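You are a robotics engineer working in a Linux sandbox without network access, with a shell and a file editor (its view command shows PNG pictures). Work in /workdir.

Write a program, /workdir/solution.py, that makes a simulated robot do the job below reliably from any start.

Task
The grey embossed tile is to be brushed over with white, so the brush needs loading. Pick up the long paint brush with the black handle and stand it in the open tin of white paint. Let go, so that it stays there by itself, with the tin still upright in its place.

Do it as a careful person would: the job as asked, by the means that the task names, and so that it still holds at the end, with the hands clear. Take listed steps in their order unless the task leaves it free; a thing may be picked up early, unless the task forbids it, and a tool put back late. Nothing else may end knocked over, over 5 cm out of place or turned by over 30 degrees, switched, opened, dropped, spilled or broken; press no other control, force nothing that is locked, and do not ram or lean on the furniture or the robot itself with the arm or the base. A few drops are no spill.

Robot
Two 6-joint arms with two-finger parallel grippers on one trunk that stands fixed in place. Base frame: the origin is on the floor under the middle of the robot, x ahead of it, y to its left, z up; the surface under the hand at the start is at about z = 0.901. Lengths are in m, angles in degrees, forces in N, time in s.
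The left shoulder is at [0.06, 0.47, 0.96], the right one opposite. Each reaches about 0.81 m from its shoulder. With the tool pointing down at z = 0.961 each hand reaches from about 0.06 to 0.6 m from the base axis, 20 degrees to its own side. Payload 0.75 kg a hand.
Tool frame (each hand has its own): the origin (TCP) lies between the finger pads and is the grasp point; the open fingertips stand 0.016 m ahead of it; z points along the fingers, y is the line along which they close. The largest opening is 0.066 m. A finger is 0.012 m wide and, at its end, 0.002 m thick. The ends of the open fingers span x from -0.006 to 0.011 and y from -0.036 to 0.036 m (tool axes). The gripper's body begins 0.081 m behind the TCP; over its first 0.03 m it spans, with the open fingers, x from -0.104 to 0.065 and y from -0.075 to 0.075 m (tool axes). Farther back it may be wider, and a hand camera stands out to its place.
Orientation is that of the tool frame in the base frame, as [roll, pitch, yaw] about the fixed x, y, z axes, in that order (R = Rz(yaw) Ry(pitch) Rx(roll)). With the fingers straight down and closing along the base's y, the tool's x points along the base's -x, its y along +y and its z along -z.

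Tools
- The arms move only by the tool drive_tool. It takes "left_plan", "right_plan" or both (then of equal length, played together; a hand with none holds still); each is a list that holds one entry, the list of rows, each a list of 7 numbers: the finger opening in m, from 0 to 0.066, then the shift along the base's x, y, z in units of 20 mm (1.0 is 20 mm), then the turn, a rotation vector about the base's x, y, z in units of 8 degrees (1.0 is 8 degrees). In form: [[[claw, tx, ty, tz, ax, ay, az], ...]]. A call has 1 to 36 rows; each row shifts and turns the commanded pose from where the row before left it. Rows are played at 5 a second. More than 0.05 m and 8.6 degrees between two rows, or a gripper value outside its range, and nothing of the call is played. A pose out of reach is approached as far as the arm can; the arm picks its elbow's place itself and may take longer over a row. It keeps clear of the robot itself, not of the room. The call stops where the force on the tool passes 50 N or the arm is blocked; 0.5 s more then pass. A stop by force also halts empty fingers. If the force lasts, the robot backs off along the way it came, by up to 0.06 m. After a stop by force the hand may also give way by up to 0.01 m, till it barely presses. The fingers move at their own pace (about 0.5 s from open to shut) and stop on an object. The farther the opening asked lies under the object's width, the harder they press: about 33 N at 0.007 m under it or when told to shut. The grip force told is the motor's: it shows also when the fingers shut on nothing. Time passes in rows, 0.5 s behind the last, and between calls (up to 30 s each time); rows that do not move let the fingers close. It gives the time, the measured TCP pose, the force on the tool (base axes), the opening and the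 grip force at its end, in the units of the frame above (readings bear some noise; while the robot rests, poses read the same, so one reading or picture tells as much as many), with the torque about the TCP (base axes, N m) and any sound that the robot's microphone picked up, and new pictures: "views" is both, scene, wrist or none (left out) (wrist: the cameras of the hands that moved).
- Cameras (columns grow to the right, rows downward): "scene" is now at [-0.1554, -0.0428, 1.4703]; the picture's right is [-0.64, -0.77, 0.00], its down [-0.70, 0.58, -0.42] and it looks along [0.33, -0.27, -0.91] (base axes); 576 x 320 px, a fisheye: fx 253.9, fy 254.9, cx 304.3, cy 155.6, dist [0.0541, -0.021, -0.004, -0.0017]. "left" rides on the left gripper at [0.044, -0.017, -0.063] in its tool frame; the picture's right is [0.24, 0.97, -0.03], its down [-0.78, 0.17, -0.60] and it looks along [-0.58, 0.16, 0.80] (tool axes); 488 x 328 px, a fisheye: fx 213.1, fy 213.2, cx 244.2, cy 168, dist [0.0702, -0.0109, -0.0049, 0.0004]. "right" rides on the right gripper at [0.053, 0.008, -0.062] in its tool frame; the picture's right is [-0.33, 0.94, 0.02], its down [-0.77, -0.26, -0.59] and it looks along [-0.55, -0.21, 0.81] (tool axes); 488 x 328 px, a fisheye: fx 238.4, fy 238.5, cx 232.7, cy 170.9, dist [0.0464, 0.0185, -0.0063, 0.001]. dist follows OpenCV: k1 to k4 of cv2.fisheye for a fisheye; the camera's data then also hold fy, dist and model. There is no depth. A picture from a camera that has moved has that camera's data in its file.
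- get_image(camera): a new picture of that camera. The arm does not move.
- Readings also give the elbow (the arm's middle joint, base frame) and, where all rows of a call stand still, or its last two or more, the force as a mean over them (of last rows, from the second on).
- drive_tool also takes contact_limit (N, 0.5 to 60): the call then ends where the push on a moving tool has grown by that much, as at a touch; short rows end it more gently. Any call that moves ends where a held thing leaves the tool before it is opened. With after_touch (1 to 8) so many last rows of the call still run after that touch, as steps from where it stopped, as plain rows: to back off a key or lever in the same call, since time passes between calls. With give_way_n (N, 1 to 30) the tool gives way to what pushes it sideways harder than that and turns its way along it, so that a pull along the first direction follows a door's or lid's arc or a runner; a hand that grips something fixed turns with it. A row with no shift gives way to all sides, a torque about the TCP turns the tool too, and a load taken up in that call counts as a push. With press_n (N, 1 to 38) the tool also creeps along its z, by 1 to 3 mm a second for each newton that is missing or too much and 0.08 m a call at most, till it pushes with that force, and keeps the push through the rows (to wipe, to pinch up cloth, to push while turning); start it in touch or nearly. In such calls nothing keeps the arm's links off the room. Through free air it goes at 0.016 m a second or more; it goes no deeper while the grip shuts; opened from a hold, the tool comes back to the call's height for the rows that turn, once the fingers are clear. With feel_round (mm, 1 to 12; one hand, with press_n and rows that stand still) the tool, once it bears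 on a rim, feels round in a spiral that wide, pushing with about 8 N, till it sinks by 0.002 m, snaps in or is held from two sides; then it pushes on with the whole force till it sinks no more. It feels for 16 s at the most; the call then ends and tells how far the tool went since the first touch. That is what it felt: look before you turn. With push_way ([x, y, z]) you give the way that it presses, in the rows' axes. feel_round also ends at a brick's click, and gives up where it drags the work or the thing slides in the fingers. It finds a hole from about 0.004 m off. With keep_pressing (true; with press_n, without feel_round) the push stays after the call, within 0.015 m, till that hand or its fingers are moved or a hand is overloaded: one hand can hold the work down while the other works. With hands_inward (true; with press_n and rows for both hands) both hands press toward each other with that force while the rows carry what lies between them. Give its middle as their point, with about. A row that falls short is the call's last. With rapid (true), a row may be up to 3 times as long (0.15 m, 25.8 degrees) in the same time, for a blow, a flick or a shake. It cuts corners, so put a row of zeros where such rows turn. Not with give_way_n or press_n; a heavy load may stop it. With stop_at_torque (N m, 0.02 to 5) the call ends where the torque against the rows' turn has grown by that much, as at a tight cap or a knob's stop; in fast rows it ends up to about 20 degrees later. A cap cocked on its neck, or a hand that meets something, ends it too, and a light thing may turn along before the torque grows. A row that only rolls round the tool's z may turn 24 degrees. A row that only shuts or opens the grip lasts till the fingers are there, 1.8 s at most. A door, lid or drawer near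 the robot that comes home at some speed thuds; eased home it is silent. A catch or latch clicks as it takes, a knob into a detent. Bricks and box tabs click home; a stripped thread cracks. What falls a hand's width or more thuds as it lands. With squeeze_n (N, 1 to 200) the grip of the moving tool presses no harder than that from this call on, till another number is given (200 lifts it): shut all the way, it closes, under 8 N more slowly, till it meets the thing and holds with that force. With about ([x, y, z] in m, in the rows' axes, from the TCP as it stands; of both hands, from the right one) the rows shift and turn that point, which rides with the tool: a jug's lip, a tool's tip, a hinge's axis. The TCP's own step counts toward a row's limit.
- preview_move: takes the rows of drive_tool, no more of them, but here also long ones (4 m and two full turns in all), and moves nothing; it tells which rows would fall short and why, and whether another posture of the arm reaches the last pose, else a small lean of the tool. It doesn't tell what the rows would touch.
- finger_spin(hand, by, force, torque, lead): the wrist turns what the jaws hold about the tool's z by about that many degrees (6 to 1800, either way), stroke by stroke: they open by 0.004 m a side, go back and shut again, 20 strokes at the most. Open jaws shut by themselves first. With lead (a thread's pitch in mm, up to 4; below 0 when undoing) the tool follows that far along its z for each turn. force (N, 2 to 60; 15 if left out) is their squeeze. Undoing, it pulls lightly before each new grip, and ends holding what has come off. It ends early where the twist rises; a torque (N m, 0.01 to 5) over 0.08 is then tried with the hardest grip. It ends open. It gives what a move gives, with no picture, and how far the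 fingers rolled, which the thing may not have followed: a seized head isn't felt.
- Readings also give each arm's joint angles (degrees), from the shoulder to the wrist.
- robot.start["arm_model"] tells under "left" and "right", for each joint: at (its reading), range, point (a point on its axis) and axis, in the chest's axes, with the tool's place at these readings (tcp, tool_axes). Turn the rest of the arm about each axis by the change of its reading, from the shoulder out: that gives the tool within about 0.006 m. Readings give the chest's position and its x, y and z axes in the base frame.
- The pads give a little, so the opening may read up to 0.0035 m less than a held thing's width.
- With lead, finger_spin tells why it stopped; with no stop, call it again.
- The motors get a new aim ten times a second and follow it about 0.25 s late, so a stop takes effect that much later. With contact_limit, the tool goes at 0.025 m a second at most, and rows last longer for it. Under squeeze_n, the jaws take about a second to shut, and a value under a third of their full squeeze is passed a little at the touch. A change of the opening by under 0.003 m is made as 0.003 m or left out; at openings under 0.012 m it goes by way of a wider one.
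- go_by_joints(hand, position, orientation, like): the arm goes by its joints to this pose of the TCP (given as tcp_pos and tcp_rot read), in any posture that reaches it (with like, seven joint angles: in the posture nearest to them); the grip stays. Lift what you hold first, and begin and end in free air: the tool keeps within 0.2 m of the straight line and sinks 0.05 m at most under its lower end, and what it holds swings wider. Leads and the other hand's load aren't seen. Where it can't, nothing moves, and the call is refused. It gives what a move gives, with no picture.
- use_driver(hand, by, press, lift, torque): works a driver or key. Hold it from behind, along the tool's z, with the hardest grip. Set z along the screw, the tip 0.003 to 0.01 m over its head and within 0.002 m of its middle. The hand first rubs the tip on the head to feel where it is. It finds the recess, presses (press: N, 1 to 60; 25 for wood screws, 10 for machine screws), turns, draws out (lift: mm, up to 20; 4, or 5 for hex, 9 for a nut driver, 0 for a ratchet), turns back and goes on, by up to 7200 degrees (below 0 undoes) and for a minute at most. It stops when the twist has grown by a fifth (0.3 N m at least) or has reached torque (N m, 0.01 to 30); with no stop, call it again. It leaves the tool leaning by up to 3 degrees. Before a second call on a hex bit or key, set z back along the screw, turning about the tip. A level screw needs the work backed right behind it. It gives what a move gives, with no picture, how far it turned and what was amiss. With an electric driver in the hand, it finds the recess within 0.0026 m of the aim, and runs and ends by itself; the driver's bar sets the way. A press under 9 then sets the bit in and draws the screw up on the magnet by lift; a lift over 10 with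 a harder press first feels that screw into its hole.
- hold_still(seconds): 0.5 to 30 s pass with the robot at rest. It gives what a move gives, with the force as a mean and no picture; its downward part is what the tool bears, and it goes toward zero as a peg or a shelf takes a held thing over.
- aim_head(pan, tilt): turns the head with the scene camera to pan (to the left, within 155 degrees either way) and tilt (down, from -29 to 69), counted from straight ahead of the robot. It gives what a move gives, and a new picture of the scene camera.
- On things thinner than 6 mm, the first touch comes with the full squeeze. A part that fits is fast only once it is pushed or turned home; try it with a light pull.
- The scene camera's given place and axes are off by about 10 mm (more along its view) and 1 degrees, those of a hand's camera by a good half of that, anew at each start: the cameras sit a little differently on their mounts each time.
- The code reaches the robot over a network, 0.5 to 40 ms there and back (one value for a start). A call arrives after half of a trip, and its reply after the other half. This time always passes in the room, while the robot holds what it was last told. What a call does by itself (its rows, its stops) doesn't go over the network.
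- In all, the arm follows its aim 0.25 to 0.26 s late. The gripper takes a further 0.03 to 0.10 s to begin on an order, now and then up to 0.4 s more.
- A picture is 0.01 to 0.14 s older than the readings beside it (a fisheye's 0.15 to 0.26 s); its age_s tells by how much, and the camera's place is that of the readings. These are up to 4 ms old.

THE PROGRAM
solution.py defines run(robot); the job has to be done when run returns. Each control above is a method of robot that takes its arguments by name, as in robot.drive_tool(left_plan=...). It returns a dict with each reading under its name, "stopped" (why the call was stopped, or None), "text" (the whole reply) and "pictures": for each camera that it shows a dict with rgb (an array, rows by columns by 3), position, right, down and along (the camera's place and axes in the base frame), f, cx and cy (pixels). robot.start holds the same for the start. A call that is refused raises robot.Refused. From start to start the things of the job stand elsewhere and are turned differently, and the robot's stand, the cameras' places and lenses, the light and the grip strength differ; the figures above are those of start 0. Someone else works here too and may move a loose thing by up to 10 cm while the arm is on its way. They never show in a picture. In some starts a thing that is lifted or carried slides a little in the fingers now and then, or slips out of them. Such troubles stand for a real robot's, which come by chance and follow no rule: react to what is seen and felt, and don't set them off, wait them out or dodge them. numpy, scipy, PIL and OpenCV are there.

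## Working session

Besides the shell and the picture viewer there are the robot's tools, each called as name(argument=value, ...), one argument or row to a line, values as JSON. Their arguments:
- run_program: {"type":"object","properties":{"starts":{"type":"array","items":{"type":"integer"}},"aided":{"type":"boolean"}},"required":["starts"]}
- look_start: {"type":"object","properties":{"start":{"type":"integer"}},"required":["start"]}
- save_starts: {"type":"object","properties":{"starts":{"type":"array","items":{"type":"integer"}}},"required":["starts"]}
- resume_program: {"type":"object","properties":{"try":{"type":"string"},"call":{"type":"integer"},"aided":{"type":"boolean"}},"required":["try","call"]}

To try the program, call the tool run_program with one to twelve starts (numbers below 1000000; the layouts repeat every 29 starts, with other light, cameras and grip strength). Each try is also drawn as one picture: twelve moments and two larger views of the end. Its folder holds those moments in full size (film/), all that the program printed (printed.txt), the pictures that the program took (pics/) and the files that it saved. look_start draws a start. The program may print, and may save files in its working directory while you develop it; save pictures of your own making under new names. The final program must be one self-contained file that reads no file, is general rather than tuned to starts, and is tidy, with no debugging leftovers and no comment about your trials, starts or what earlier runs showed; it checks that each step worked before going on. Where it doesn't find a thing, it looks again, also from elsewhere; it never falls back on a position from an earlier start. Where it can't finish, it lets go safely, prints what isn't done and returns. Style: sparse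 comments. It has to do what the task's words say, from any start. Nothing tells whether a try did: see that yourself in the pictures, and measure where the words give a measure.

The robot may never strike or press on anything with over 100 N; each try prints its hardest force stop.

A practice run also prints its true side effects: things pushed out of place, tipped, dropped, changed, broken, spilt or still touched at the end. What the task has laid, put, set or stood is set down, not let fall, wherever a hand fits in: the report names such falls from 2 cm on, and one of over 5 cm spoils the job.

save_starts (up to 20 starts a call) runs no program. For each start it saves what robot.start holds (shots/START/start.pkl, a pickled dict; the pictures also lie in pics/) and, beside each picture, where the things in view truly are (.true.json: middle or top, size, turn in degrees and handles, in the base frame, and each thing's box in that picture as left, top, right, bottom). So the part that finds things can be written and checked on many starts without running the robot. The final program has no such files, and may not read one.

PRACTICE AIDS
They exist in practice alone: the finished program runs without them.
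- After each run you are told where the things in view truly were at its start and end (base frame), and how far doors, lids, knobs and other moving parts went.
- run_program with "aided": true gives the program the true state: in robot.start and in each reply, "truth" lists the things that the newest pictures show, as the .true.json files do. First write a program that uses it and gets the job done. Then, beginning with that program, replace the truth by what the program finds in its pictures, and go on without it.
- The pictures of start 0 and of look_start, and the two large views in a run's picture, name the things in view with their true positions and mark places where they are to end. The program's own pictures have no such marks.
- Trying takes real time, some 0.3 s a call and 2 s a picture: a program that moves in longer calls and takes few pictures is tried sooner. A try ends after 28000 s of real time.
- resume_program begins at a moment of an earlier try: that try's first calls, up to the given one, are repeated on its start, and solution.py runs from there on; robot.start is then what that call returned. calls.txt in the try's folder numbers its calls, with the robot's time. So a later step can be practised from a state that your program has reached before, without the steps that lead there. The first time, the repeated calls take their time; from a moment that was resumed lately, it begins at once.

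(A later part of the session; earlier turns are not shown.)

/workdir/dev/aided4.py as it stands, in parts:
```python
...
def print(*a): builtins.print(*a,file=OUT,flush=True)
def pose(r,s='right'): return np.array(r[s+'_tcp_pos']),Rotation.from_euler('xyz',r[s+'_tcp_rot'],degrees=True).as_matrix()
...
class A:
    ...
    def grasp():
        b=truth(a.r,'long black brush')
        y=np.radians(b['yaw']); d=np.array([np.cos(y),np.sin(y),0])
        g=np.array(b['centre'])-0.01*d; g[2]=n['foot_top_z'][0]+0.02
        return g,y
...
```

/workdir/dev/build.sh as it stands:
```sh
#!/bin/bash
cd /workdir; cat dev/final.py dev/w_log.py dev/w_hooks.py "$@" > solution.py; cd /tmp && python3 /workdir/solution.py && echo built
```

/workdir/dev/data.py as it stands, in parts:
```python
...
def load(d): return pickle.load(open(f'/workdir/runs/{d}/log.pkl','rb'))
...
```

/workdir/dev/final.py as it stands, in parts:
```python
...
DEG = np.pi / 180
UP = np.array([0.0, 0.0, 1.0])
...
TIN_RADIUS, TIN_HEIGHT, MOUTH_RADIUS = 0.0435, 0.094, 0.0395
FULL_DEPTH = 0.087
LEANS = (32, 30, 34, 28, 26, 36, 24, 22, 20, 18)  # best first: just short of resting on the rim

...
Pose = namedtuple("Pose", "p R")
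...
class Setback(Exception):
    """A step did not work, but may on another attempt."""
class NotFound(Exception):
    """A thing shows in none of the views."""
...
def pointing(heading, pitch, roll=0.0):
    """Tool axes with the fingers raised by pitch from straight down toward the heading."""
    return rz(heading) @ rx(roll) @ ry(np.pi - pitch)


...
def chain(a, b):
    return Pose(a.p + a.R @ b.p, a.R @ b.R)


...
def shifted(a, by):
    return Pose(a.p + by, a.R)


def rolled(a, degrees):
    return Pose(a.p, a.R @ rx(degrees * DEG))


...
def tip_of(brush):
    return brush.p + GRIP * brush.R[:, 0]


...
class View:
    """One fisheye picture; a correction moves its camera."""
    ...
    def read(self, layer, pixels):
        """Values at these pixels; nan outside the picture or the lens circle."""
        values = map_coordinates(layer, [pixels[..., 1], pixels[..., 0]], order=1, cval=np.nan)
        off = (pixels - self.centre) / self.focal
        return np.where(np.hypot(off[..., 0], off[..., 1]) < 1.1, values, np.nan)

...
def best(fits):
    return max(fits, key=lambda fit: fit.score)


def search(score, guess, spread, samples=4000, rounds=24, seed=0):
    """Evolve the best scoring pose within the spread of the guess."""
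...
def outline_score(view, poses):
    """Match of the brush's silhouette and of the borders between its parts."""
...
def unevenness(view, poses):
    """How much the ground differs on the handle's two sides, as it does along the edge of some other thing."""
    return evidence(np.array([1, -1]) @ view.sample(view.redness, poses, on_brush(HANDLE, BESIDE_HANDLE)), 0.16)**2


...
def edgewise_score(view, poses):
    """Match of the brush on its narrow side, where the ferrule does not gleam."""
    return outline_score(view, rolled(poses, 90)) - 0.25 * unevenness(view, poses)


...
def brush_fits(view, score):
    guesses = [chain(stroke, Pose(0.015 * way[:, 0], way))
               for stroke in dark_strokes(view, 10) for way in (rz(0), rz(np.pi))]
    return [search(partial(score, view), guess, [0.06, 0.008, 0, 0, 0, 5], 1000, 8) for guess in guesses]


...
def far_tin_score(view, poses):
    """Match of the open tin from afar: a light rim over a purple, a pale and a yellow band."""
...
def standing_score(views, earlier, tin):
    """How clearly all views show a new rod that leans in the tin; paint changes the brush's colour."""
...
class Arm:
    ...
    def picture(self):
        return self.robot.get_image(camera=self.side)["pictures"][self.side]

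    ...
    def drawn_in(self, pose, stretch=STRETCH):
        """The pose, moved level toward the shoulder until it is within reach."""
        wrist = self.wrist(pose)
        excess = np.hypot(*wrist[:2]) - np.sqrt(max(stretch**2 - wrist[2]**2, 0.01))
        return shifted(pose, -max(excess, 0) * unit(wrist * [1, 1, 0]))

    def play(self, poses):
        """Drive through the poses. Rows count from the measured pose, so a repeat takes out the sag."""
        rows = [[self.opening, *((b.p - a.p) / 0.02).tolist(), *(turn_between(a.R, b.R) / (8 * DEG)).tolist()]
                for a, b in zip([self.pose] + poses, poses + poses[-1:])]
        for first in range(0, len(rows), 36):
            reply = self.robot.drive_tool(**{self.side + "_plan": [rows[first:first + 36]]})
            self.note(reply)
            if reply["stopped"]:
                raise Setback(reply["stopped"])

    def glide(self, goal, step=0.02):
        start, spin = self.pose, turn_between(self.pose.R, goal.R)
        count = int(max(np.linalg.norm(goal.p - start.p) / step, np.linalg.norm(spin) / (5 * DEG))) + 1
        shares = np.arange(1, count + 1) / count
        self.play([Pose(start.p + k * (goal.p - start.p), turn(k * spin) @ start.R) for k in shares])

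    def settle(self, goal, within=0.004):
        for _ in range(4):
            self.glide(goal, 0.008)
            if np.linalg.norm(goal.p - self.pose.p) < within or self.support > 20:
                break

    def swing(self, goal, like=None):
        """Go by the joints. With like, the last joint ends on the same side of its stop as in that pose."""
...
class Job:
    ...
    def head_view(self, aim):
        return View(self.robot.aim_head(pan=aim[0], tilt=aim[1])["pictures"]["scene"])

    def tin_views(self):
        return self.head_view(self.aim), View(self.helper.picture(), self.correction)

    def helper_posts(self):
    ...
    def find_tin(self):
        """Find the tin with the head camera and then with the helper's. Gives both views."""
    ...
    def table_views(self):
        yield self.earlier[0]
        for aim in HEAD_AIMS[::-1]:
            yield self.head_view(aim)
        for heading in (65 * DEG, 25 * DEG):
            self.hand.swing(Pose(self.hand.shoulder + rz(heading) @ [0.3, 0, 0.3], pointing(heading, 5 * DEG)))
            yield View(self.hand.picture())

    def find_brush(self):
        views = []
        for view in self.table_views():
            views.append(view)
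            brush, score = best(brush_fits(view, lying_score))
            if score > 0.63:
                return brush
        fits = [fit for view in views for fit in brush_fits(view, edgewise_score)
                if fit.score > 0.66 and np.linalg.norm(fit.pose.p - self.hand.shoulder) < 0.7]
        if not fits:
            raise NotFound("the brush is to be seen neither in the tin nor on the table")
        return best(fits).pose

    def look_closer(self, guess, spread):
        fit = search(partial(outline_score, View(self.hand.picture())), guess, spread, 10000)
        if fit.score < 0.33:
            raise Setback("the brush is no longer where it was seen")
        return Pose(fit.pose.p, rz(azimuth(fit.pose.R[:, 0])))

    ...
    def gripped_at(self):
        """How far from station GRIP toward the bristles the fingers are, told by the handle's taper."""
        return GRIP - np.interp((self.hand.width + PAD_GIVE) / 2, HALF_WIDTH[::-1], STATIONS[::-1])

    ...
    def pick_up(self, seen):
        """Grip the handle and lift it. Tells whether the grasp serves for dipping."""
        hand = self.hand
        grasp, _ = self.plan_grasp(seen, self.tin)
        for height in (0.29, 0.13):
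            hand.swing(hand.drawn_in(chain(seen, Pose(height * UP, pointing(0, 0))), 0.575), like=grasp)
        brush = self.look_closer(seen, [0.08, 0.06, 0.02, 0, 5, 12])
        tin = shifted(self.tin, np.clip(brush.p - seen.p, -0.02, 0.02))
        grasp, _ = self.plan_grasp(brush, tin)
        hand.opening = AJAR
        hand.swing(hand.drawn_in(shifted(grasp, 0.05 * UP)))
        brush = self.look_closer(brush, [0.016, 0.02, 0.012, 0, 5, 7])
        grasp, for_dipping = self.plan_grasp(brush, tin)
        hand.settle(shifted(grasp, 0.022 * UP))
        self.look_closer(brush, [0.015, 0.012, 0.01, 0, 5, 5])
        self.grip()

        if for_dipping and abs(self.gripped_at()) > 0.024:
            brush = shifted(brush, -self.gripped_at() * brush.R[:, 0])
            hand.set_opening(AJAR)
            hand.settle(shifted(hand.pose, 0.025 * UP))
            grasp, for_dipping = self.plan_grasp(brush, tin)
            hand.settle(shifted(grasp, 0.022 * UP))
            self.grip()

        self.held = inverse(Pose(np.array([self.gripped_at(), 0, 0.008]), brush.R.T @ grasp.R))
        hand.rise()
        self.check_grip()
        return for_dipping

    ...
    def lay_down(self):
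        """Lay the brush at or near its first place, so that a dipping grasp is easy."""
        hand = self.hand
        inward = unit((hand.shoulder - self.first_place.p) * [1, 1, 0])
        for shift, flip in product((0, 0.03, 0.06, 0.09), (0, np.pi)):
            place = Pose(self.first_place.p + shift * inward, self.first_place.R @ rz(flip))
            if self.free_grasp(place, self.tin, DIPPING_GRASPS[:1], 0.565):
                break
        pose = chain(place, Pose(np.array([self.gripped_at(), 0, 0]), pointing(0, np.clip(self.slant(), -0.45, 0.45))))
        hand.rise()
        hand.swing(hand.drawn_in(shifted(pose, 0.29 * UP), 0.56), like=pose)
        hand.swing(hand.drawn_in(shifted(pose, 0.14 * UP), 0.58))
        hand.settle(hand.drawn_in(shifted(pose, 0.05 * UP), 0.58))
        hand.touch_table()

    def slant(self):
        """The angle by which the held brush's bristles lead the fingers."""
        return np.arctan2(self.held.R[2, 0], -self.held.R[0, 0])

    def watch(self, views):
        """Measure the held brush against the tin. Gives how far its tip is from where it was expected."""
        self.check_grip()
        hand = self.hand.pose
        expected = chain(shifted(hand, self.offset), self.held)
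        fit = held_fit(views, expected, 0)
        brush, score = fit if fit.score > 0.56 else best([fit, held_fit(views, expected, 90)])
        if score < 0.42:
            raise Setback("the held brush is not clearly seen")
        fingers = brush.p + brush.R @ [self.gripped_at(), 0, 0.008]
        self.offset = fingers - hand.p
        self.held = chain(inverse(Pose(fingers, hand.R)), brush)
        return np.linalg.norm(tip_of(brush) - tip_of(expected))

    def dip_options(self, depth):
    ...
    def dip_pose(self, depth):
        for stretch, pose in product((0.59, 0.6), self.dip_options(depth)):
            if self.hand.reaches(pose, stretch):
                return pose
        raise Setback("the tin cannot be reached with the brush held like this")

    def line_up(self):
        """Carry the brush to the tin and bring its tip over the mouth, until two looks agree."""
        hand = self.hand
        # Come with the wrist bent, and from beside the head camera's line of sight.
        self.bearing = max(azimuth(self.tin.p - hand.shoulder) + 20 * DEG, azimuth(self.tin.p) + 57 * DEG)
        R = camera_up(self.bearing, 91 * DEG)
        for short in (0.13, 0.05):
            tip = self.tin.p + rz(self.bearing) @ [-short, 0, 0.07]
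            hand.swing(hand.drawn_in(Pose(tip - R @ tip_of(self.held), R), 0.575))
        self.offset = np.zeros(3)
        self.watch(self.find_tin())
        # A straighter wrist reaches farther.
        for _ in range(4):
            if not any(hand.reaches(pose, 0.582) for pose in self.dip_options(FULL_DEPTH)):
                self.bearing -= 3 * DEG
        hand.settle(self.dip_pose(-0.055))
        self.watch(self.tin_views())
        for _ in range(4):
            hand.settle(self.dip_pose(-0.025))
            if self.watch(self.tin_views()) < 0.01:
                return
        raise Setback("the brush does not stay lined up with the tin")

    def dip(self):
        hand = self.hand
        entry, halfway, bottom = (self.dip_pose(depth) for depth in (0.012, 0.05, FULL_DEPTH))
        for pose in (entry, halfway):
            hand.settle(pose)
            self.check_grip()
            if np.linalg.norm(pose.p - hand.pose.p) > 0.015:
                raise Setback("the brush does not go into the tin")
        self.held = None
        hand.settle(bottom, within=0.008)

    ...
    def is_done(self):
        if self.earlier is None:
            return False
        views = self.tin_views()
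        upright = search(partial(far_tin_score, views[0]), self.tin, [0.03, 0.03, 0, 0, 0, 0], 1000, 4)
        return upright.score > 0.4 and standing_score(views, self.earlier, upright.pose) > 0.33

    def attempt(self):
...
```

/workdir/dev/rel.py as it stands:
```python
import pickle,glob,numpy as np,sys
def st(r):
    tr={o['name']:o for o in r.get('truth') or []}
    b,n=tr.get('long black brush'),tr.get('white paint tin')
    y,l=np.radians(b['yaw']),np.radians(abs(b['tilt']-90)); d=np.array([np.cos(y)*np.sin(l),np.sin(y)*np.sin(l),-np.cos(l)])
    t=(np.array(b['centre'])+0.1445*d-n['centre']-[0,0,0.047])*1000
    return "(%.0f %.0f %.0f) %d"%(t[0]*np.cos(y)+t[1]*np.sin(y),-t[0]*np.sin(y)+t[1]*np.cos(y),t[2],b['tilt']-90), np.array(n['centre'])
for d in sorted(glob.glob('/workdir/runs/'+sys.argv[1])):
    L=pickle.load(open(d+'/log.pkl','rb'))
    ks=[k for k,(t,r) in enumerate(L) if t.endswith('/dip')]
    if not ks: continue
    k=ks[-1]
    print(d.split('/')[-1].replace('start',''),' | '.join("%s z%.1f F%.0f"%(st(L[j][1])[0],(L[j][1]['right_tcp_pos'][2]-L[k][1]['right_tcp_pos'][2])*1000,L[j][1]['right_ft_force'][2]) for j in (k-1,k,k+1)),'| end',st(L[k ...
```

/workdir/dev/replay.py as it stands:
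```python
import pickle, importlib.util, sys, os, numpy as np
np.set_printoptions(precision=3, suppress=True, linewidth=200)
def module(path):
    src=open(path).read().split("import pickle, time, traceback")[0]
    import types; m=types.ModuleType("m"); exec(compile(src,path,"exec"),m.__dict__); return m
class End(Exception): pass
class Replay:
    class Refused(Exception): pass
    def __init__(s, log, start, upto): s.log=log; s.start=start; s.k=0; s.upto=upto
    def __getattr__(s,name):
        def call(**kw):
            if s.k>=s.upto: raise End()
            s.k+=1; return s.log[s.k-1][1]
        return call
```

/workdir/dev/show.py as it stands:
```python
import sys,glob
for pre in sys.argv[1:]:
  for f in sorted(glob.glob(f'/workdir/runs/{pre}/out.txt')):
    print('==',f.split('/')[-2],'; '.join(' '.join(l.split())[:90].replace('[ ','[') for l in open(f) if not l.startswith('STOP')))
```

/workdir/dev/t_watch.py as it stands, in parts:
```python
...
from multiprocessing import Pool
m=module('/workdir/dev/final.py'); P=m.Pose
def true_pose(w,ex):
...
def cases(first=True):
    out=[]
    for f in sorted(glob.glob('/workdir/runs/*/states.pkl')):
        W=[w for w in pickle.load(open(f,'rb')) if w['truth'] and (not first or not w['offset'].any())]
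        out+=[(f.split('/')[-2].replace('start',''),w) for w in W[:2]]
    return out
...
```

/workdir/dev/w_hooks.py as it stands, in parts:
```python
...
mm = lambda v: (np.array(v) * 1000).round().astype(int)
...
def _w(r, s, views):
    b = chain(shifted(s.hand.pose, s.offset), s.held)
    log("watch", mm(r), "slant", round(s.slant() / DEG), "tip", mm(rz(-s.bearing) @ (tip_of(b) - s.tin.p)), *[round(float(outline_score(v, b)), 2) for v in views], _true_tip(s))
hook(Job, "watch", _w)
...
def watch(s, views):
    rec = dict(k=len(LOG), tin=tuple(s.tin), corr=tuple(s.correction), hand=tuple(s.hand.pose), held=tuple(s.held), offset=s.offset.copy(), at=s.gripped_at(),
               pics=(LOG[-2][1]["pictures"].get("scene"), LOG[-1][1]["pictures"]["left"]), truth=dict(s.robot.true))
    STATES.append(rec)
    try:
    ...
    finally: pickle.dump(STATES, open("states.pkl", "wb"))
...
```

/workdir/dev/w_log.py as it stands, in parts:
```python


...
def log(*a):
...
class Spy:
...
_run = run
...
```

run_program(
  starts=[75,76,77,78,79,80,81,82,83,84,85,86],
  aided=true,
)

```text
start 75: the program ran to its end; ended at 159 s after 84 calls; force stops 0; side effects: none; picture: runs/017_start75/film.png
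truly, at the start (base frame, m): long black brush middle [0.431, -0.085, 0.905], turned 107.0 degrees; white paint tin middle [0.557, 0.019, 0.945], turned -85.0 degrees; two-tier stand middle [1.23, -0.105, 1.048], turned 72.0 degrees; pillar candle middle [0.531, 0.644, 0.953], turned -31.0 degrees; wooden plaque middle [0.627, 0.36, 0.907], turned -64.0 degrees
truly, at the end (base frame, m): long black brush middle [0.533, -0.029, 1.021], turned 65.0 degrees; white paint tin middle [0.557, 0.019, 0.945], turned -85.0 degrees; two-tier stand middle [1.23, -0.105, 1.048], turned 72.0 degrees; pillar candle middle [0.531, 0.644, 0.953], turned -31.0 degrees
Setback: the brush is no longer where it was seen.
The brush stands in the tin of white paint.

start 76: the program ran to its end; ended at 105 s after 49 calls; force stops 0; side effects: none; picture: runs/017_start76/film.png
truly, at the start (base frame, m): long black brush middle [0.386, -0.051, 0.899], turned 132.0 degrees; white paint tin middle [0.575, 0.03, 0.939], turned -93.0 degrees; two-tier stand middle [1.114, -0.142, 1.042], turned -120.0 degrees
truly, at the end (base frame, m): long black brush middle [0.551, -0.016, 1.013], turned 63.0 degrees; white paint tin middle [0.575, 0.03, 0.939], turned -93.0 degrees; two-tier stand middle [1.114, -0.142, 1.042], turned -120.0 degrees
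The brush stands in the tin of white paint.

start 77: the program ran to its end; ended at 95 s after 49 calls; force stops 0; side effects: none; picture: runs/017_start77/film.png
truly, at the start (base frame, m): long black brush middle [0.379, -0.193, 0.904], turned -56.0 degrees; white paint tin middle [0.587, -0.047, 0.944], turned -94.0 degrees; two-tier stand middle [1.229, -0.272, 1.047], turned -143.0 degrees; pillar candle middle [0.628, 0.55, 0.961], turned -85.0 degrees
truly, at the end (base frame, m): long black brush middle [0.556, -0.098, 1.025], turned 59.0 degrees; white paint tin middle [0.588, -0.046, 0.944], turned -94.0 degrees; two-tier stand middle [1.229, -0.272, 1.047], turned -143.0 degrees; pillar candle middle [0.628, 0.55, 0.961], turned -85.0 degrees
The brush stands in the tin of white paint.

start 78: the program ran to its end; ended at 121 s after 75 calls; force stops 0; side effects: none; picture: runs/017_start78/film.png
truly, at the start (base frame, m): long black brush middle [0.388, -0.223, 0.912], turned -57.0 degrees; white paint tin middle [0.571, 0.038, 0.952], turned -92.0 degrees; two-tier stand middle [1.253, -0.11, 1.055], turned 41.0 degrees; wooden plaque middle [0.64, 0.43, 0.914], turned -61.0 degrees
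truly, at the end (base frame, m): long black brush middle [0.545, -0.008, 1.027], turned 61.0 degrees; white paint tin middle [0.571, 0.038, 0.952], turned -92.0 degrees; two-tier stand middle [1.253, -0.11, 1.055], turned 41.0 degrees
The brush stands in the tin of white paint.

start 79: the program ran to its end; ended at 100 s after 52 calls; force stops 0; side effects: none; picture: runs/017_start79/film.png
truly, at the start (base frame, m): long black brush middle [0.34, -0.245, 0.915], turned -102.0 degrees; white paint tin middle [0.56, -0.02, 0.954], turned -94.0 degrees; two-tier stand middle [1.16, -0.144, 1.057], turned -104.0 degrees; pillar candle middle [0.6, 0.583, 0.97], turned -84.0 degrees
truly, at the end (base frame, m): long black brush middle [0.533, -0.064, 1.029], turned 58.0 degrees; white paint tin middle [0.56, -0.02, 0.954], turned -94.0 degrees; two-tier stand middle [1.16, -0.144, 1.057], turned -104.0 degrees; pillar candle middle [0.6, 0.583, 0.97], turned -84.0 degrees
The brush stands in the tin of white paint.

start 80: the program ran to its end; ended at 100 s after 55 calls; force stops 0; side effects: none; picture: runs/017_start80/film.png
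truly, at the start (base frame, m): long black brush middle [0.377, -0.261, 0.912], turned -115.0 degrees; white paint tin middle [0.554, -0.026, 0.951], turned -96.0 degrees; two-tier stand middle [1.132, -0.209, 1.054], turned -158.0 degrees; glue bottle middle [0.511, -0.463, 0.992], turned 32.0 degrees
truly, at the end (base frame, m): long black brush middle [0.527, -0.072, 1.027], turned 60.0 degrees; white paint tin middle [0.554, -0.026, 0.951], turned -96.0 degrees; two-tier stand middle [1.132, -0.209, 1.054], turned -158.0 degrees; glue bottle middle [0.511, -0.463, 0.992], turned 32.0 degrees
The brush stands in the tin of white paint.

start 81: the program ran to its end; ended at 184 s after 117 calls; force stops 0; side effects: none; picture: runs/017_start81/film.png
truly, at the start (base frame, m): long black brush middle [0.375, -0.278, 0.909], turned 9.0 degrees; white paint tin middle [0.559, -0.057, 0.948], turned -94.0 degrees; two-tier stand middle [1.22, -0.222, 1.051], turned -22.0 degrees; glue stick middle [0.469, -0.469, 0.95], turned -38.0 degrees; pillar candle middle [0.637, 0.536, 0.965], turned -75.0 degrees
truly, at the end (base frame, m): long black brush middle [0.53, -0.1, 1.024], turned 56.0 degrees; white paint tin middle [0.559, -0.057, 0.948], turned -94.0 degrees; two-tier stand middle [1.22, -0.222, 1.051], turned -22.0 degrees; glue stick middle [0.469, -0.469, 0.95], turned -38.0 degrees
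Setback: the brush is no longer where it was seen.
Setback: stopped in row 5 (right hand): the held thing left the tool; the commanded pose is now the measured one.
Setback: stopped in row 5 (right hand): the held thing left the tool; the commanded pose is now the measured one.
The brush stands in the tin of white paint.

start 82: the program ran to its end; ended at 186 s after 106 calls; force stops 0; side effects: none; picture: runs/017_start82/film.png
truly, at the start (base frame, m): long black brush middle [0.468, -0.288, 0.914], turned 123.0 degrees; white paint tin middle [0.598, -0.006, 0.954], turned -87.0 degrees; two-tier stand middle [1.307, -0.148, 1.057], turned 9.0 degrees
truly, at the end (base frame, m): long black brush middle [0.567, -0.047, 1.029], turned 57.0 degrees; white paint tin middle [0.598, -0.007, 0.954], turned -87.0 degrees; two-tier stand middle [1.307, -0.148, 1.057], turned 9.0 degrees
Setback: stopped in row 4 (right hand): the held thing left the tool; the commanded pose is now the measured one.
Setback: stopped in row 5 (right hand): the held thing left the tool; the commanded pose is now the measured one.
The brush stands in the tin of white paint.

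start 83: the program ran to its end; ended at 124 s after 75 calls; force stops 0; side effects: none; picture: runs/017_start83/film.png
truly, at the start (base frame, m): long black brush middle [0.455, -0.15, 0.914], turned 98.0 degrees; white paint tin middle [0.56, -0.096, 0.954], turned -93.0 degrees; two-tier stand middle [1.232, -0.298, 1.057], turned -77.0 degrees; pillar candle middle [0.692, 0.467, 0.968], turned -120.0 degrees
truly, at the end (base frame, m): long black brush middle [0.531, -0.145, 1.033], turned 59.0 degrees; white paint tin middle [0.56, -0.096, 0.954], turned -93.0 degrees; two-tier stand middle [1.232, -0.298, 1.057], turned -77.0 degrees
The brush stands in the tin of white paint.

start 84: the program ran to its end; ended at 296 s after 191 calls; force stops 0; side effects: none; picture: runs/017_start84/film.png
truly, at the start (base frame, m): long black brush middle [0.466, -0.152, 0.91], turned -92.0 degrees; white paint tin middle [0.564, -0.078, 0.949], turned -92.0 degrees; two-tier stand middle [1.255, -0.309, 1.052], turned 173.0 degrees; pillar candle middle [0.611, 0.531, 0.958], turned -59.0 degrees
truly, at the end (base frame, m): long black brush middle [0.547, -0.118, 1.024], turned 63.0 degrees; white paint tin middle [0.57, -0.072, 0.949], turned -88.0 degrees; two-tier stand middle [1.255, -0.309, 1.052], turned 173.0 degrees; pillar candle middle [0.611, 0.531, 0.958], turned -59.0 degrees
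Setback: the brush is no longer where it was seen.
Setback: stopped in row 7 (right hand): the held thing left the tool; the commanded pose is now the measured one.
Setback: stopped in row 5 (right hand): the held thing left the tool; the commanded pose is now the measured one.
The brush stands in the tin of white paint.

start 85: the program ran to its end; ended at 115 s after 69 calls; force stops 0; side effects: none; picture: runs/017_start85/film.png
truly, at the start (base frame, m): long black brush middle [0.462, -0.254, 0.904], turned 67.0 degrees; white paint tin middle [0.579, -0.011, 0.944], turned -96.0 degrees; two-tier stand middle [1.265, -0.172, 1.047], turned -104.0 degrees
truly, at the end (base frame, m): long black brush middle [0.553, -0.055, 1.019], turned 60.0 degrees; white paint tin middle [0.58, -0.01, 0.944], turned -96.0 degrees; two-tier stand middle [1.265, -0.172, 1.047], turned -104.0 degrees
The brush stands in the tin of white paint.

start 86: the program ran to its end; ended at 99 s after 52 calls; force stops 0; side effects: none; picture: runs/017_start86/film.png
truly, at the start (base frame, m): long black brush middle [0.378, -0.327, 0.907], turned -53.0 degrees; white paint tin middle [0.526, 0.017, 0.947], turned -89.0 degrees; two-tier stand middle [1.144, -0.137, 1.05], turned 129.0 degrees; pillar candle middle [0.532, 0.604, 0.958], turned -122.0 degrees; glue bottle middle [0.502, -0.605, 0.987], turned -124.0 degrees; wooden plaque middle [0.631, 0.373, 0.909], turned -54.0 degrees
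truly, at the end (base frame, m): long black brush middle [0.505, -0.033, 1.024], turned 67.0 degrees; white paint tin middle [0.526, 0.017, 0.947], turned -89.0 degrees; two-tier stand middle [1.144, -0.137, 1.05], turned 129.0 degrees; glue bottle middle [0.502, -0.605, 0.987], turned -124.0 degrees; pillar candle middle [0.532, 0.604, 0.958], turned -122.0 degrees
The brush stands in the tin of white paint.
```

```bash
cd /workdir && python3 dev/show.py '017*' | cut -c1-1500; python3 dev/rel.py '017*'
```

```text
== 017_start75 tin 0.81; side 0.56; lyin [433 -127] 108 0.88; look [33 -6 -18] 0.76; SETBACK 12 attempt the brush is no longer where it was seen; stand 0.11 upright 0.78; tin 0.78; side 0.53; lyin [464 -80] 108 0.84; look [33 -7 -18] 0.79; look [1 -2 10] 0.63; look [-2 0 1] 0.58; touch 0.918 12.7; grip 26; touch 0.919 9.3; grip 2; tin 0.78; side 0.55; watch 12 slant 29 tip [-68 5 70] 0.61 0.56 true [-67 4 68] 30; watch 7 slant 28 tip [-6 -2 55] 0.53 0.59 true [2 -1 52] 32; watch 14 slant 29 tip [11 4 16] 0.6 0.57 true [9 3 21] 33; watch 2 slant 29 tip [0 -4 26] 0.53 0.57 true [-3 -6 29] 31; dip 64 11 4.0 true [22 3 -88] 31; stand 0.92 upright 0.72; END 159.2 84
== 017_start76 tin 0.75; side 0.55; lyin [393 -70] 131 0.8; look [-6 -10 -11] 0.77; look [10 2 -6] 0.7; look [0 1 2] 0.61; touch 0.907 13.4; grip 17; tin 0.74; side 0.54; watch 20 slant 34 tip [-53 -2 99] 0.57 0.47 true [-48 6 91] 35; watch 14 slant 34 tip [9 1 43] 0.68 0.6 true [6 6 46] 31; watch 4 slant 33 tip [0 -1 29] 0.7 0.62 true [0 4 29] 31; dip 65 22 3.0 true [27 1 -88] 32; stand 0.72 upright 0.67; END 105.0 49
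== 017_start77 tin 0.74; side 0.64; lyin [366 -186] -54 0.69; look [-8 4 -6] 0.62; look [-2 1 3] 0.65; look [3 0 0] 0.62; touch 0.916 11.3; grip 0; tin 0.77; side 0.68; watch 13 slant 30 tip [-63 -12 83] 0.61 0.59 true [-59 -16 79] 31; watch 3 slant 30 tip [0 -2 53] 0.7 0.67 true [5 -3 48] 32; watch 0 slant 30 tip [1 2 25] 0.71 0.63 true [5 2 19] 32; dip 57 6 5.3 true [31 4 -89] 33; stand 0.7 upright 0.72; END 95.1 49
== 017_start78 tin 0.77; side 0.52; lyin [374 -202] -56 0.83; look [-4 3 6] 0.71; look [11 -6 1] 0.65; look [15 -7 10] 0.54; touch 0.92 15.8; grip -79; touch 0.92 14.6; grip 17; tin 0.72; side 0.46; watch 26 slant 29 tip [-44 10 59] 0.71 0.53 true [-39 8 55] 31; watch 2 slant 29 tip [1 -1 53] 0.76 0.59 true [4 -3 49] 32; watch 2 slant 29 tip [2 0 25] 0.72 0.58 true [3 1 23] 32; dip 65 8 4.1 true [26 5 -90] 32; stand 0.8 upright 0.65; END 121.5 75
== 017_start79 tin 0.68; side 0.6; lyin [359 -226] -98 0.79; look [-10 -21 20] 0.73; look [0 0 -5] 0.68; look [9 2 0] 0.56; touch 0.927 14.3; grip 11; tin 0.7; side 0.65; watch 47 slant 27 tip [-35 -25 44] 0.46 0.55 true [-28 -25 47] 30; watch 9 slant 29 tip [7 1 59] 0.74 0.62 true [5 0 58] 33; watch 3 slant 28 tip [-3 2 22] 0.63 0.6 true [-3 2 21] 31; dip 60 4 6.0 true [26 4 -88] 32; stand 0.76 upright 0.63; END 99.8 52
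== 017_start80 tin 0.58; side 0.82; lyin [436 -249] -114 0.89; look [10 -44 11] 0.8; look [-4 -3 0] 0.65; look [0 0 -2] 0.59; touch 0.925 11.2; grip 2; tin 0.6; side 0.78; watch 74 slant 29 tip [-10 -58 73] 0.63 0.53 true [-15 -59 67] 31; watch 5 slant 30 tip [2 2 51] 0.7 0.63 true [-3 -1 47] 32; watch 3 slant 30 tip [-5 1 23] 0.75 0.66 true [-8 0 16] 31; dip 58 2 6.9 true [24 -1 -88] 32; stand 0.9 upright 0.56; END 99.8 55
== 017_start81 tin 0.8; side 0.51; lyin [346 -285] 8 0.78; look [11 -2 -11] 0.75; look [3 -7 7] 0.66; SETBACK 14 attempt the brush is no longer where it was seen; stand 0.06 upright 0.81; tin 0.81; side 0.49; lyin [355 -338] 11 0.8; look [14 -3 -10] 0.72; look [5 -5 4] 0.6; look [-2 -1 3] 0.54; touch 0.916 10.9; grip 17; SETBACK 40 attempt stopped in row 5 (right hand): the held thing left the tool; the comman; stand 0.02 upright 0.81; tin 0.81; side 0.48; lyin [341 -351] 10 0.77; look [14 -3 -10] 0.71; look [2 -5 4] 0.59; look [3 -1 1] 0.55; touch 0.916 9.5; grip 17; SETBACK 66 attempt stopped in row 5 (right hand): the held thing left the tool; the comman; stand 0.02 upright 0.81; tin 0.81; side 0.47; lyin [334 -357] 9 0.74; look [12 -2 -10] 0.68; look [3 -6 3] 0.59; look [-10 -1 3] 0.52; touch 0.917 9.9; grip 17; tin 0.82; side 0.46; watch 9 slant 31 tip [-58 0 54] 0.67 0.54 true [-59 1 53] 31; watch 7 slant 29 tip [-3 0 46] 0.67 0.58 true [-3 1 45] 29; watch 3 slant 29 tip [0 3 24] 0.71 0.58 true [1 2 21] 31; dip 59 17 6.8 true [28 6 -88] 32; stand 0.9 upright 0.76; END 183.9 117
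== 017_start82 tin 0.7; side 0.72; lyin [507 -318] 123 0.66; look [25 12 10] 0.7; look [-4 2 -2] 0.68; look [-3 1 1] 0.65; touch 0.927 14.0; grip 11; SETBACK 24 attempt stopped in row 4 (right hand): the held thing left the tool; the comman; stand 0.1 upright 0.65; tin 0.65; side 0.69; lyin [512 -322] 125 0.67; look [28 12 20] 0.71; look [-2 2 -12] 0.7; look [-4 2 3] 0.67; touch 0.927 10.7; grip 11; SETBACK 52 attempt stopped in row 5 (right hand): the held thing left the tool; the comman; stand 0.08 upright 0.64; tin 0.66; side 0.67; lyin [527 -346] 128 0.62; lyin [515 -344] 129 0.61; lyin [521 -336] 128 0.6; lyin [521 -354] 129 0.63; look [31 1 11] 0.71; look [0 4 -2] 0.66; look [-4 0 2] 0.62; touch 0.927 11.0; grip 11; tin 0.66; side 0.66; watch 46 slant 30 tip [-28 -29 66] 0.77 0.61 true [-28 -26 64] 31; watch 3 slant 31 tip [3 2 60] 0.73 0.66 true [1 2 59] 32; watch 3 slant 30 tip [-2 -2 25] 0.73 0.67 true [-1 1 25] 31; dip 59 11 2.6 true [27 5 -88] 32; stand 0.93 upright 0.67; END 185.9 106
== 017_start83 tin 0.68; side 0.64; lyin [466 -161] 98 0.85; look [-16 9 -3] 0.68; look [16 -19 12] 0.57; look [9 -5 -4] 0.56; touch 0.92 11.7; grip -25; touch 0.92 11.7; grip 2; tin 0.69; side 0.66; watch 45 slant 36 tip [-19 -27 78] 0.75 0.56 true [-18 -16 80] 36; watch 6 slant 34 tip [-3 4 59] 0.7 0.6 true [0 11 56] 31; watch 5 slant 34 tip [2 1 20] 0.73 0.61 true [2 6 20] 32; dip 57 13 4.6 true [29 -1 -87] 32; stand 0.87 upright 0.61; END 124.0 75
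== 017_start84 tin 0.79; side 0.48; lyin [450 -130] -88 0.77; grasp (-12, 30, 14, 8) True; look [-4 22 7] 0.74; grasp (30, -12, 4, 0) False; SETBACK 11 attempt the brush is no longer where it was seen; stand 0.14 upright 0.74; tin 0.74; side 0.47; lyin [470 -67] -89 0.87; grasp (55, -25, 0, -8) False; look [-1 30 -19] 0.64; grasp (-40, 0, 24, 8) False; look [-15 -1 12] 0.5; grasp (-40, 0, 28, 0) False; look [6 1 4] 0.48; touch 0.927 11.6; touch 0.925 13.6; touch 0.923 8.0; touch 0.921 12.3; grip -70; SETBACK 45 attempt stopped in row 7 (right hand): the held thing left the tool; the comman; stand 0.05 upright 0.74; tin 0.74; side 0.45; lyin [416 -25] -85 0.87; grasp (0, 0, 4, 0) False; look [-24 36 -13] 0.55; grasp (0, -12, 8, -8) False; look [12 -6 5] 0.53; grasp (0, -12, 8, 0) False; look [15 1 10] 0.57; touch 0.918 8.2; grip -16; touch 0.919 14.2; laid; stand 0.1 upright 0.73; tin 0.74; side 0.46; lyin [434 -137] 90 0.86; look [6 -20 -4] 0.66; look [-13 11 6] 0.47; look [-11 3 4] 0.49; touch 0.917 11.6; grip -9; SETBACK 127 attempt stopped in row 5 (right hand): the held thing left the tool; the comma; stand 0.16 upright 0.74; tin 0.74; side 0.46; lyin [420 -136] 90 0.84; look [-12 -11 20] 0.6; look [-1 3 -12] 0.53; look [-1 2 -1] 0.5; touch 0.917 14.3; grip -16; tin 0.73; side 0.43; watch 34 slant 38 tip [-37 24 94] 0.69 0.41 true [-36 15 92] 41; watch 5 slant 39 tip [-2 0 59] 0.69 0.58 true [3 -6 53] 34; watch 4 slant 39 tip [-2 -4 25] 0.73 0.63 true [4 -7 17] 32; dip 59
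== 017_start85 tin 0.83; side 0.39; lyin [440 -303] 66 0.87; look [49 2 -8] 0.65; look [-4 -8 2] 0.55; look [-14 2 10] 0.5; touch 0.921 13.3; grip 26; touch 0.92 13.6; grip -5; tin 0.8; side 0.43; watch 21 slant 25 tip [-77 1 66] 0.72 0.62 true [-76 -6 67] 27; watch 12 slant 26 tip [-1 -2 66] 0.66 0.58 true [4 -7 60] 33; watch 3 slant 26 tip [1 -1 27] 0.71 0.62 true [5 -4 21] 33; dip 60 0 4.9 true [32 -1 -88] 34; stand 0.88 upright 0.7; END 114.8 69
== 017_start86 tin 0.75; side 0.37; lyin [351 -284] -50 0.83; look [20 -14 5] 0.71; look [-4 0 -1] 0.65; look [3 0 -2] 0.61; touch 0.918 11.2; grip -3; tin 0.76; side 0.37; watch 32 slant 30 tip [-40 29 77] 0.64 0.51 true [-37 24 74] 32; watch 5 slant 30 tip [0 -6 52] 0.72 0.51 true [3 -8 50] 32; watch 0 slant 30 tip [0 0 26] 0.64 0.61 true [4 0 24] 32; dip 68 -3 5.3 true [29 4 -89] 32; stand 0.5 upright 0.68; END 99.2 52
017_75 (10 1 -50) 31 z37.6 F4 | (22 3 -88) 31 z0.0 F4 | (33 1 -86) 37 z-0.2 F-1 | end (33 1 -86) 37 w 0.0129 tin 0
017_76 (17 2 -47) 32 z40.5 F2 | (27 1 -88) 32 z0.0 F3 | (33 2 -89) 36 z-0.3 F1 | end (33 1 -90) 36 w 0.0135 tin 0
017_77 (17 4 -58) 31 z34.7 F6 | (31 6 -89) 33 z0.0 F5 | (34 1 -80) 39 z-0.1 F-1 | end (35 2 -78) 40 w 0.0127 tin 1
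017_78 (17 6 -53) 32 z37.6 F6 | (26 6 -90) 32 z0.0 F4 | (35 -0 -87) 37 z-1.0 F3 | end (35 -0 -87) 37 w 0.0128 tin 0
017_79 (15 3 -51) 32 z37.8 F6 | (26 5 -88) 32 z0.0 F6 | (34 1 -89) 36 z0.2 F5 | end (33 -0 -89) 36 w 0.0126 tin 0
017_80 (10 -3 -56) 31 z34.2 F5 | (24 -1 -88) 32 z0.0 F7 | (34 1 -86) 37 z0.0 F-0 | end (34 0 -86) 37 w 0.0125 tin 0
017_81 (15 2 -54) 31 z34.4 F6 | (28 6 -88) 32 z0.0 F7 | (35 -0 -86) 37 z-4.6 F2 | end (35 -0 -86) 37 w 0.0132 tin 0
017_82 (16 6 -48) 32 z40.5 F4 | (27 6 -88) 32 z0.0 F3 | (34 3 -88) 36 z0.0 F3 | end (35 4 -89) 36 w 0.0129 tin 1
017_83 (16 -1 -51) 32 z34.9 F6 | (29 -1 -87) 32 z0.0 F5 | (35 -1 -81) 39 z0.0 F5 | end (34 -0 -80) 39 w 0.013 tin 0
017_84 (28 -7 -89) 32 z6.5 F10 | (31 -3 -89) 35 z0.0 F10 | (34 -0 -89) 36 z-11.6 F4 | end (34 -0 -89) 36 w 0.0117 tin 8
017_85 (20 -1 -57) 33 z33.5 F5 | (32 -0 -88) 34 z0.0 F5 | (34 1 -87) 37 z-2.6 F4 | end (34 1 -87) 37 w 0.0124 tin 1
017_86 (18 1 -53) 32 z35.8 F6 | (29 5 -89) 32 z0.0 F5 | (34 0 -86) 37 z-0.1 F-1 | end (34 0 -86) 37 w 0.0123 tin 0
```

```bash
cd /workdir && python3 - <<'E'
import pickle,glob,numpy as np
o=[]
for f in sorted(glob.glob('runs/*/states.pkl')):
    W=pickle.load(open(f,'rb'))
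    if W: o.append(f.split('start')[1][:-11]+str((W[0]['corr'][0]*1000).round().astype(int).tolist()).replace(' ',''))
print(*o)
s=open('dev/final.py').read()
def rep(a,b):
    global s
    assert s.count(a)==1,a
    s=s.replace(a,b)
rep("def settle(self, goal, within=0.004):","def settle(self, goal):")
rep("self.pose.p) < within or","self.pose.p) < 0.004 or")
rep("hand.settle(bottom, within=0.008)","hand.glide(bottom, 0.008)")
rep("outline_score(view, rolled(poses, 90)) - 0.25 * unevenness(view, poses)","0.8 * outline_score(view, rolled(poses, 90)) - 0.2 * unevenness(view, poses)")
old=s[s.index('    def find_brush(self):'):s.index('    def look_closer')]
rep(old,'''    def find_brush(self):
        """The first clear match, or else the best fair one within reach; the hand's camera has the last word."""
        views, fits = [], []
        for view in self.table_views():
            views.append(view)
            fits += brush_fits(view, lying_score)
            if best(fits).score > 0.64:
                return best(fits).pose
        for view in views:
            fits += brush_fits(view, edgewise_score)
        fits = [fit for fit in fits if fit.score > 0.53 and np.linalg.norm(fit.pose.p - self.hand.shoulder) < 0.7]
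        if not fits:
            raise NotFound("the brush is to be seen neither in the tin nor on the table")
        return best(fits).pose

''')
rep('''        tin = shifted(self.tin, np.clip(brush.p - seen.p, -0.02, 0.02))
''','''        self.offset = np.clip(seen.p - brush.p, -0.04, 0.04) * [1, 1, 0]
        tin = shifted(self.tin, -self.offset)
''')
rep('''            hand.swing(hand.drawn_in(Pose(tip - R @ tip_of(self.held), R), 0.575))
        self.offset = np.zeros(3)
''','''            hand.swing(hand.drawn_in(Pose(tip - R @ tip_of(self.held) - self.offset, R), 0.575))
''')
open('dev/final.py','w').write(s)
E
cat > /tmp/o.py <<'E'
import glob,re,numpy as np,pickle
rz=lambda a:np.array([[np.cos(a),-np.sin(a)],[np.sin(a),np.cos(a)]])
A=[];B=[]
for d in sorted(glob.glob('/workdir/runs/01[1247]_*')):
    t=open(d+'/out.txt').read(); W=pickle.load(open(d+'/states.pkl','rb'))
    if not W or 'fit' not in W[0]: continue
    t=t[:t.index('watch')]
    m=re.findall(r'(?:spot|lyin) \[.*?\] (-?\d+) \S+\n(?:grasp.*\n)?look \[(.*?)\]',t)[-1]
    a=-rz(np.radians(int(m[0])))@np.array(m[1].split(),float)[:2]
    w=W[0]; b=(w['fit'][0]-w['hand'][0]-w['hand'][1]@w['held'][0])[:2]*1000
    A.append(a);B.append(b)
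A,B=np.array(A),np.array(B)
print('prior mean',A.mean(0),'offset mean',B.mean(0))
for k in (0,0.5,1,1.3): print(k,np.sqrt(((B-k*np.clip(A,-40,40))**2).mean(0)).round(),np.abs(B-k*np.clip(A,-40,40)).max(0).round())
E
python3 /tmp/o.py
```

```text
12[15,17,-3] 35[-23,-3,7] 39[-18,6,24] 45[-53,12,-21] 45[-54,13,-21] 66[-10,7,-1] 68[-30,-26,21] 74[-68,29,-13] 39[-19,2,21] 58[5,-13,-24] 60[11,-4,40] 61[24,-13,9] 62[6,5,-7] 63[-2,-3,-16] 65[-11,4,-8] 67[13,4,-1] 69[-17,17,-14] 71[42,-19,10] 72[-2,14,-4] 73[20,1,-8] 59[32,-25,-23] 75[-10,-17,17] 76[-10,22,-24] 77[9,-14,11] 78[-11,14,-19] 79[29,-10,7] 80[78,6,-6] 81[-3,-19,14] 82[31,-6,-26] 83[43,23,7] 84[-30,-14,25] 85[-8,-35,25] 86[-37,23,-6]
prior mean [-2.38567331 -3.04236063] offset mean [0.54591417 2.95811039]
0 [30. 15.] [83. 45.]
0.5 [24. 15.] [63. 31.]
1 [19. 20.] [43. 41.]
1.3 [18. 24.] [33. 53.]
```

```bash
cd /workdir && grep -n "self.offset\|0.09, 0.08, 0.04\|glide(bottom\|def settle" dev/final.py; ls runs | tail -3; wc -l dev/final.py
```

```text
427:    def settle(self, goal):
483:        self.offset = None       # from the hand's reading to where the cameras see it
525:        fit = search(partial(near_tin_score, View(picture)), self.tin, [0.09, 0.08, 0.04, 0, 0, 0], 20000)
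601:        self.offset = np.clip(seen.p - brush.p, -0.04, 0.04) * [1, 1, 0]
602:        tin = shifted(self.tin, -self.offset)
652:        expected = chain(shifted(hand, self.offset), self.held)
658:        self.offset = fingers - hand.p
669:                yield shifted(seen, -self.offset)
685:            hand.swing(hand.drawn_in(Pose(tip - R @ tip_of(self.held) - self.offset, R), 0.575))
708:        hand.glide(bottom, 0.008)
017_start84
017_start85
017_start86
774 dev/final.py
```

```bash
cd /workdir && cat > dev/t_side.py <<'E'
from t_watch import *
from functools import partial
def one(f):
    W=pickle.load(open(f,'rb'))
    if not W: return None
    w=W[0]; tin=P(*w['tin'])
    fit=m.search(partial(m.near_tin_score,m.View(w['pics'][1])),tin,[0.12,0.08,0.05,0,0,0],36000)
    d=1000*np.linalg.norm(tin.p-fit.pose.p-w['corr'][0])
    here=[float(m.far_tin_score(m.View(x['pics'][0]),P(*x['tin']))) for x in W]
    v=m.View(W[-1]['pics'][0]); t=W[-1]['tin'][0]
    gone=[float(m.far_tin_score(v,P(t+r*np.array([np.cos(a),np.sin(a),0]),np.eye(3)))) for r in (0.025,0.04,0.06,0.09) for a in np.arange(0,6.2,0.52)]
    return d,fit.score,min(here),max(gone)
if __name__=='__main__':
    with Pool(2) as p: R=np.array([r for r in p.map(one,sorted(glob.glob('/workdir/runs/*/states.pkl')),1) if r])
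    np.set_printoptions(precision=2)
    print('shift vs before',np.sort(R[:,0])[-6:],'score',np.sort(R[:,1])[:4]); print('in place',np.sort(R[:,2])[:6],'moved',np.sort(R[:,3])[-6:])
E
cd dev; time OMP_NUM_THREADS=1 python3 t_side.py
```

```text
shift vs before [0.35 0.36 0.64 0.66 1.29 2.  ] score [0.29 0.32 0.35 0.37]
in place [0.58 0.61 0.63 0.64 0.65 0.67] moved [0.34 0.35 0.35 0.35 0.36 0.37]
real	0m14.493s
user	0m27.066s
sys	0m0.463s
```

```bash
cd /workdir && python3 - <<'E'
s=open('dev/final.py').read()
def rep(a,b):
    global s
    assert s.count(a)==1,a
    s=s.replace(a,b)
rep("[0.09, 0.08, 0.04, 0, 0, 0], 20000)","[0.12, 0.08, 0.05, 0, 0, 0], 36000)")
rep("np.clip(seen.p - brush.p, -0.04, 0.04) * [1, 1, 0]","np.clip(seen.p - brush.p, -0.04, 0.04) * [0.8, 0.8, 0]")
rep('raise Setback(reply["stopped"])','raise Setback(reply["stopped"].split(";")[0])')
rep('''        return self.head_view(self.aim), View(self.helper.picture(), self.correction)
''','''        """Both views of the tin, which is found anew if it no longer stands in its place."""
        head = self.head_view(self.aim)
        if far_tin_score(head, self.tin) < 0.42:
            return self.find_tin()
        return head, View(self.helper.picture(), self.correction)
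''')
rep('''        pose = chain(place, Pose(np.array([self.gripped_at(), 0, 0]), pointing(0, np.clip(self.slant(), -0.45, 0.45))))
''','''        pitch = np.clip(self.slant(), -26 * DEG, 34 * DEG)
        pose = chain(place, Pose(np.array([self.gripped_at(), 0, 0]), pointing(0, pitch)))
''')
rep('"""Measure the held brush against the tin. Gives how far its tip is from where it was expected."""','"""Measure how the brush is held. Gives its tip\'s place, counted from the middle of the tin\'s mouth."""')
rep("        return np.linalg.norm(tip_of(brush) - tip_of(expected))\n","        return tip_of(brush) - self.tin.p\n")
rep('"""Carry the brush to the tin and bring its tip over the mouth, until two looks agree."""','"""Carry the brush to the tin and steer until its tip is seen right over the mouth."""')
rep('''            hand.settle(self.dip_pose(-0.025))
            if self.watch(self.tin_views()) < 0.01:
''','''            hand.settle(self.dip_pose(-HOVER))
            if np.linalg.norm(self.watch(self.tin_views()) - HOVER * UP) < 0.01:
''')
rep("hand.settle(self.dip_pose(-0.055))","hand.settle(self.dip_pose(-2 * HOVER))")
rep("FULL_DEPTH = 0.087\n","HOVER, FULL_DEPTH = 0.026, 0.087\n")
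rep('''        if self.earlier is None:
            return False
        views = self.tin_views()
        upright = search(partial(far_tin_score, views[0]), self.tin, [0.03, 0.03, 0, 0, 0, 0], 1000, 4)
        return upright.score > 0.4 and standing_score(views, self.earlier, upright.pose) > 0.33
''','''        if self.earlier is None:
            return False
        views = self.head_view(self.aim), View(self.helper.picture(), self.correction)
        upright = search(partial(far_tin_score, views[0]), self.tin, [0.03, 0.03, 0, 0, 0, 0], 1000, 4)
        return upright.score > 0.4 and standing_score(views, self.earlier, upright.pose) > 0.33
''')
open('dev/final.py','w').write(s)
h=open('dev/w_hooks.py').read().replace('log("watch", mm(r), "slant"','log("watch", "slant"')
open('dev/w_hooks.py','w').write(h)
E
awk 'length>120' dev/final.py; python3 -m pyflakes dev/final.py 2>&1 | head; dev/build.sh
```

```text
python3.13: No module named pyflakes
built
```

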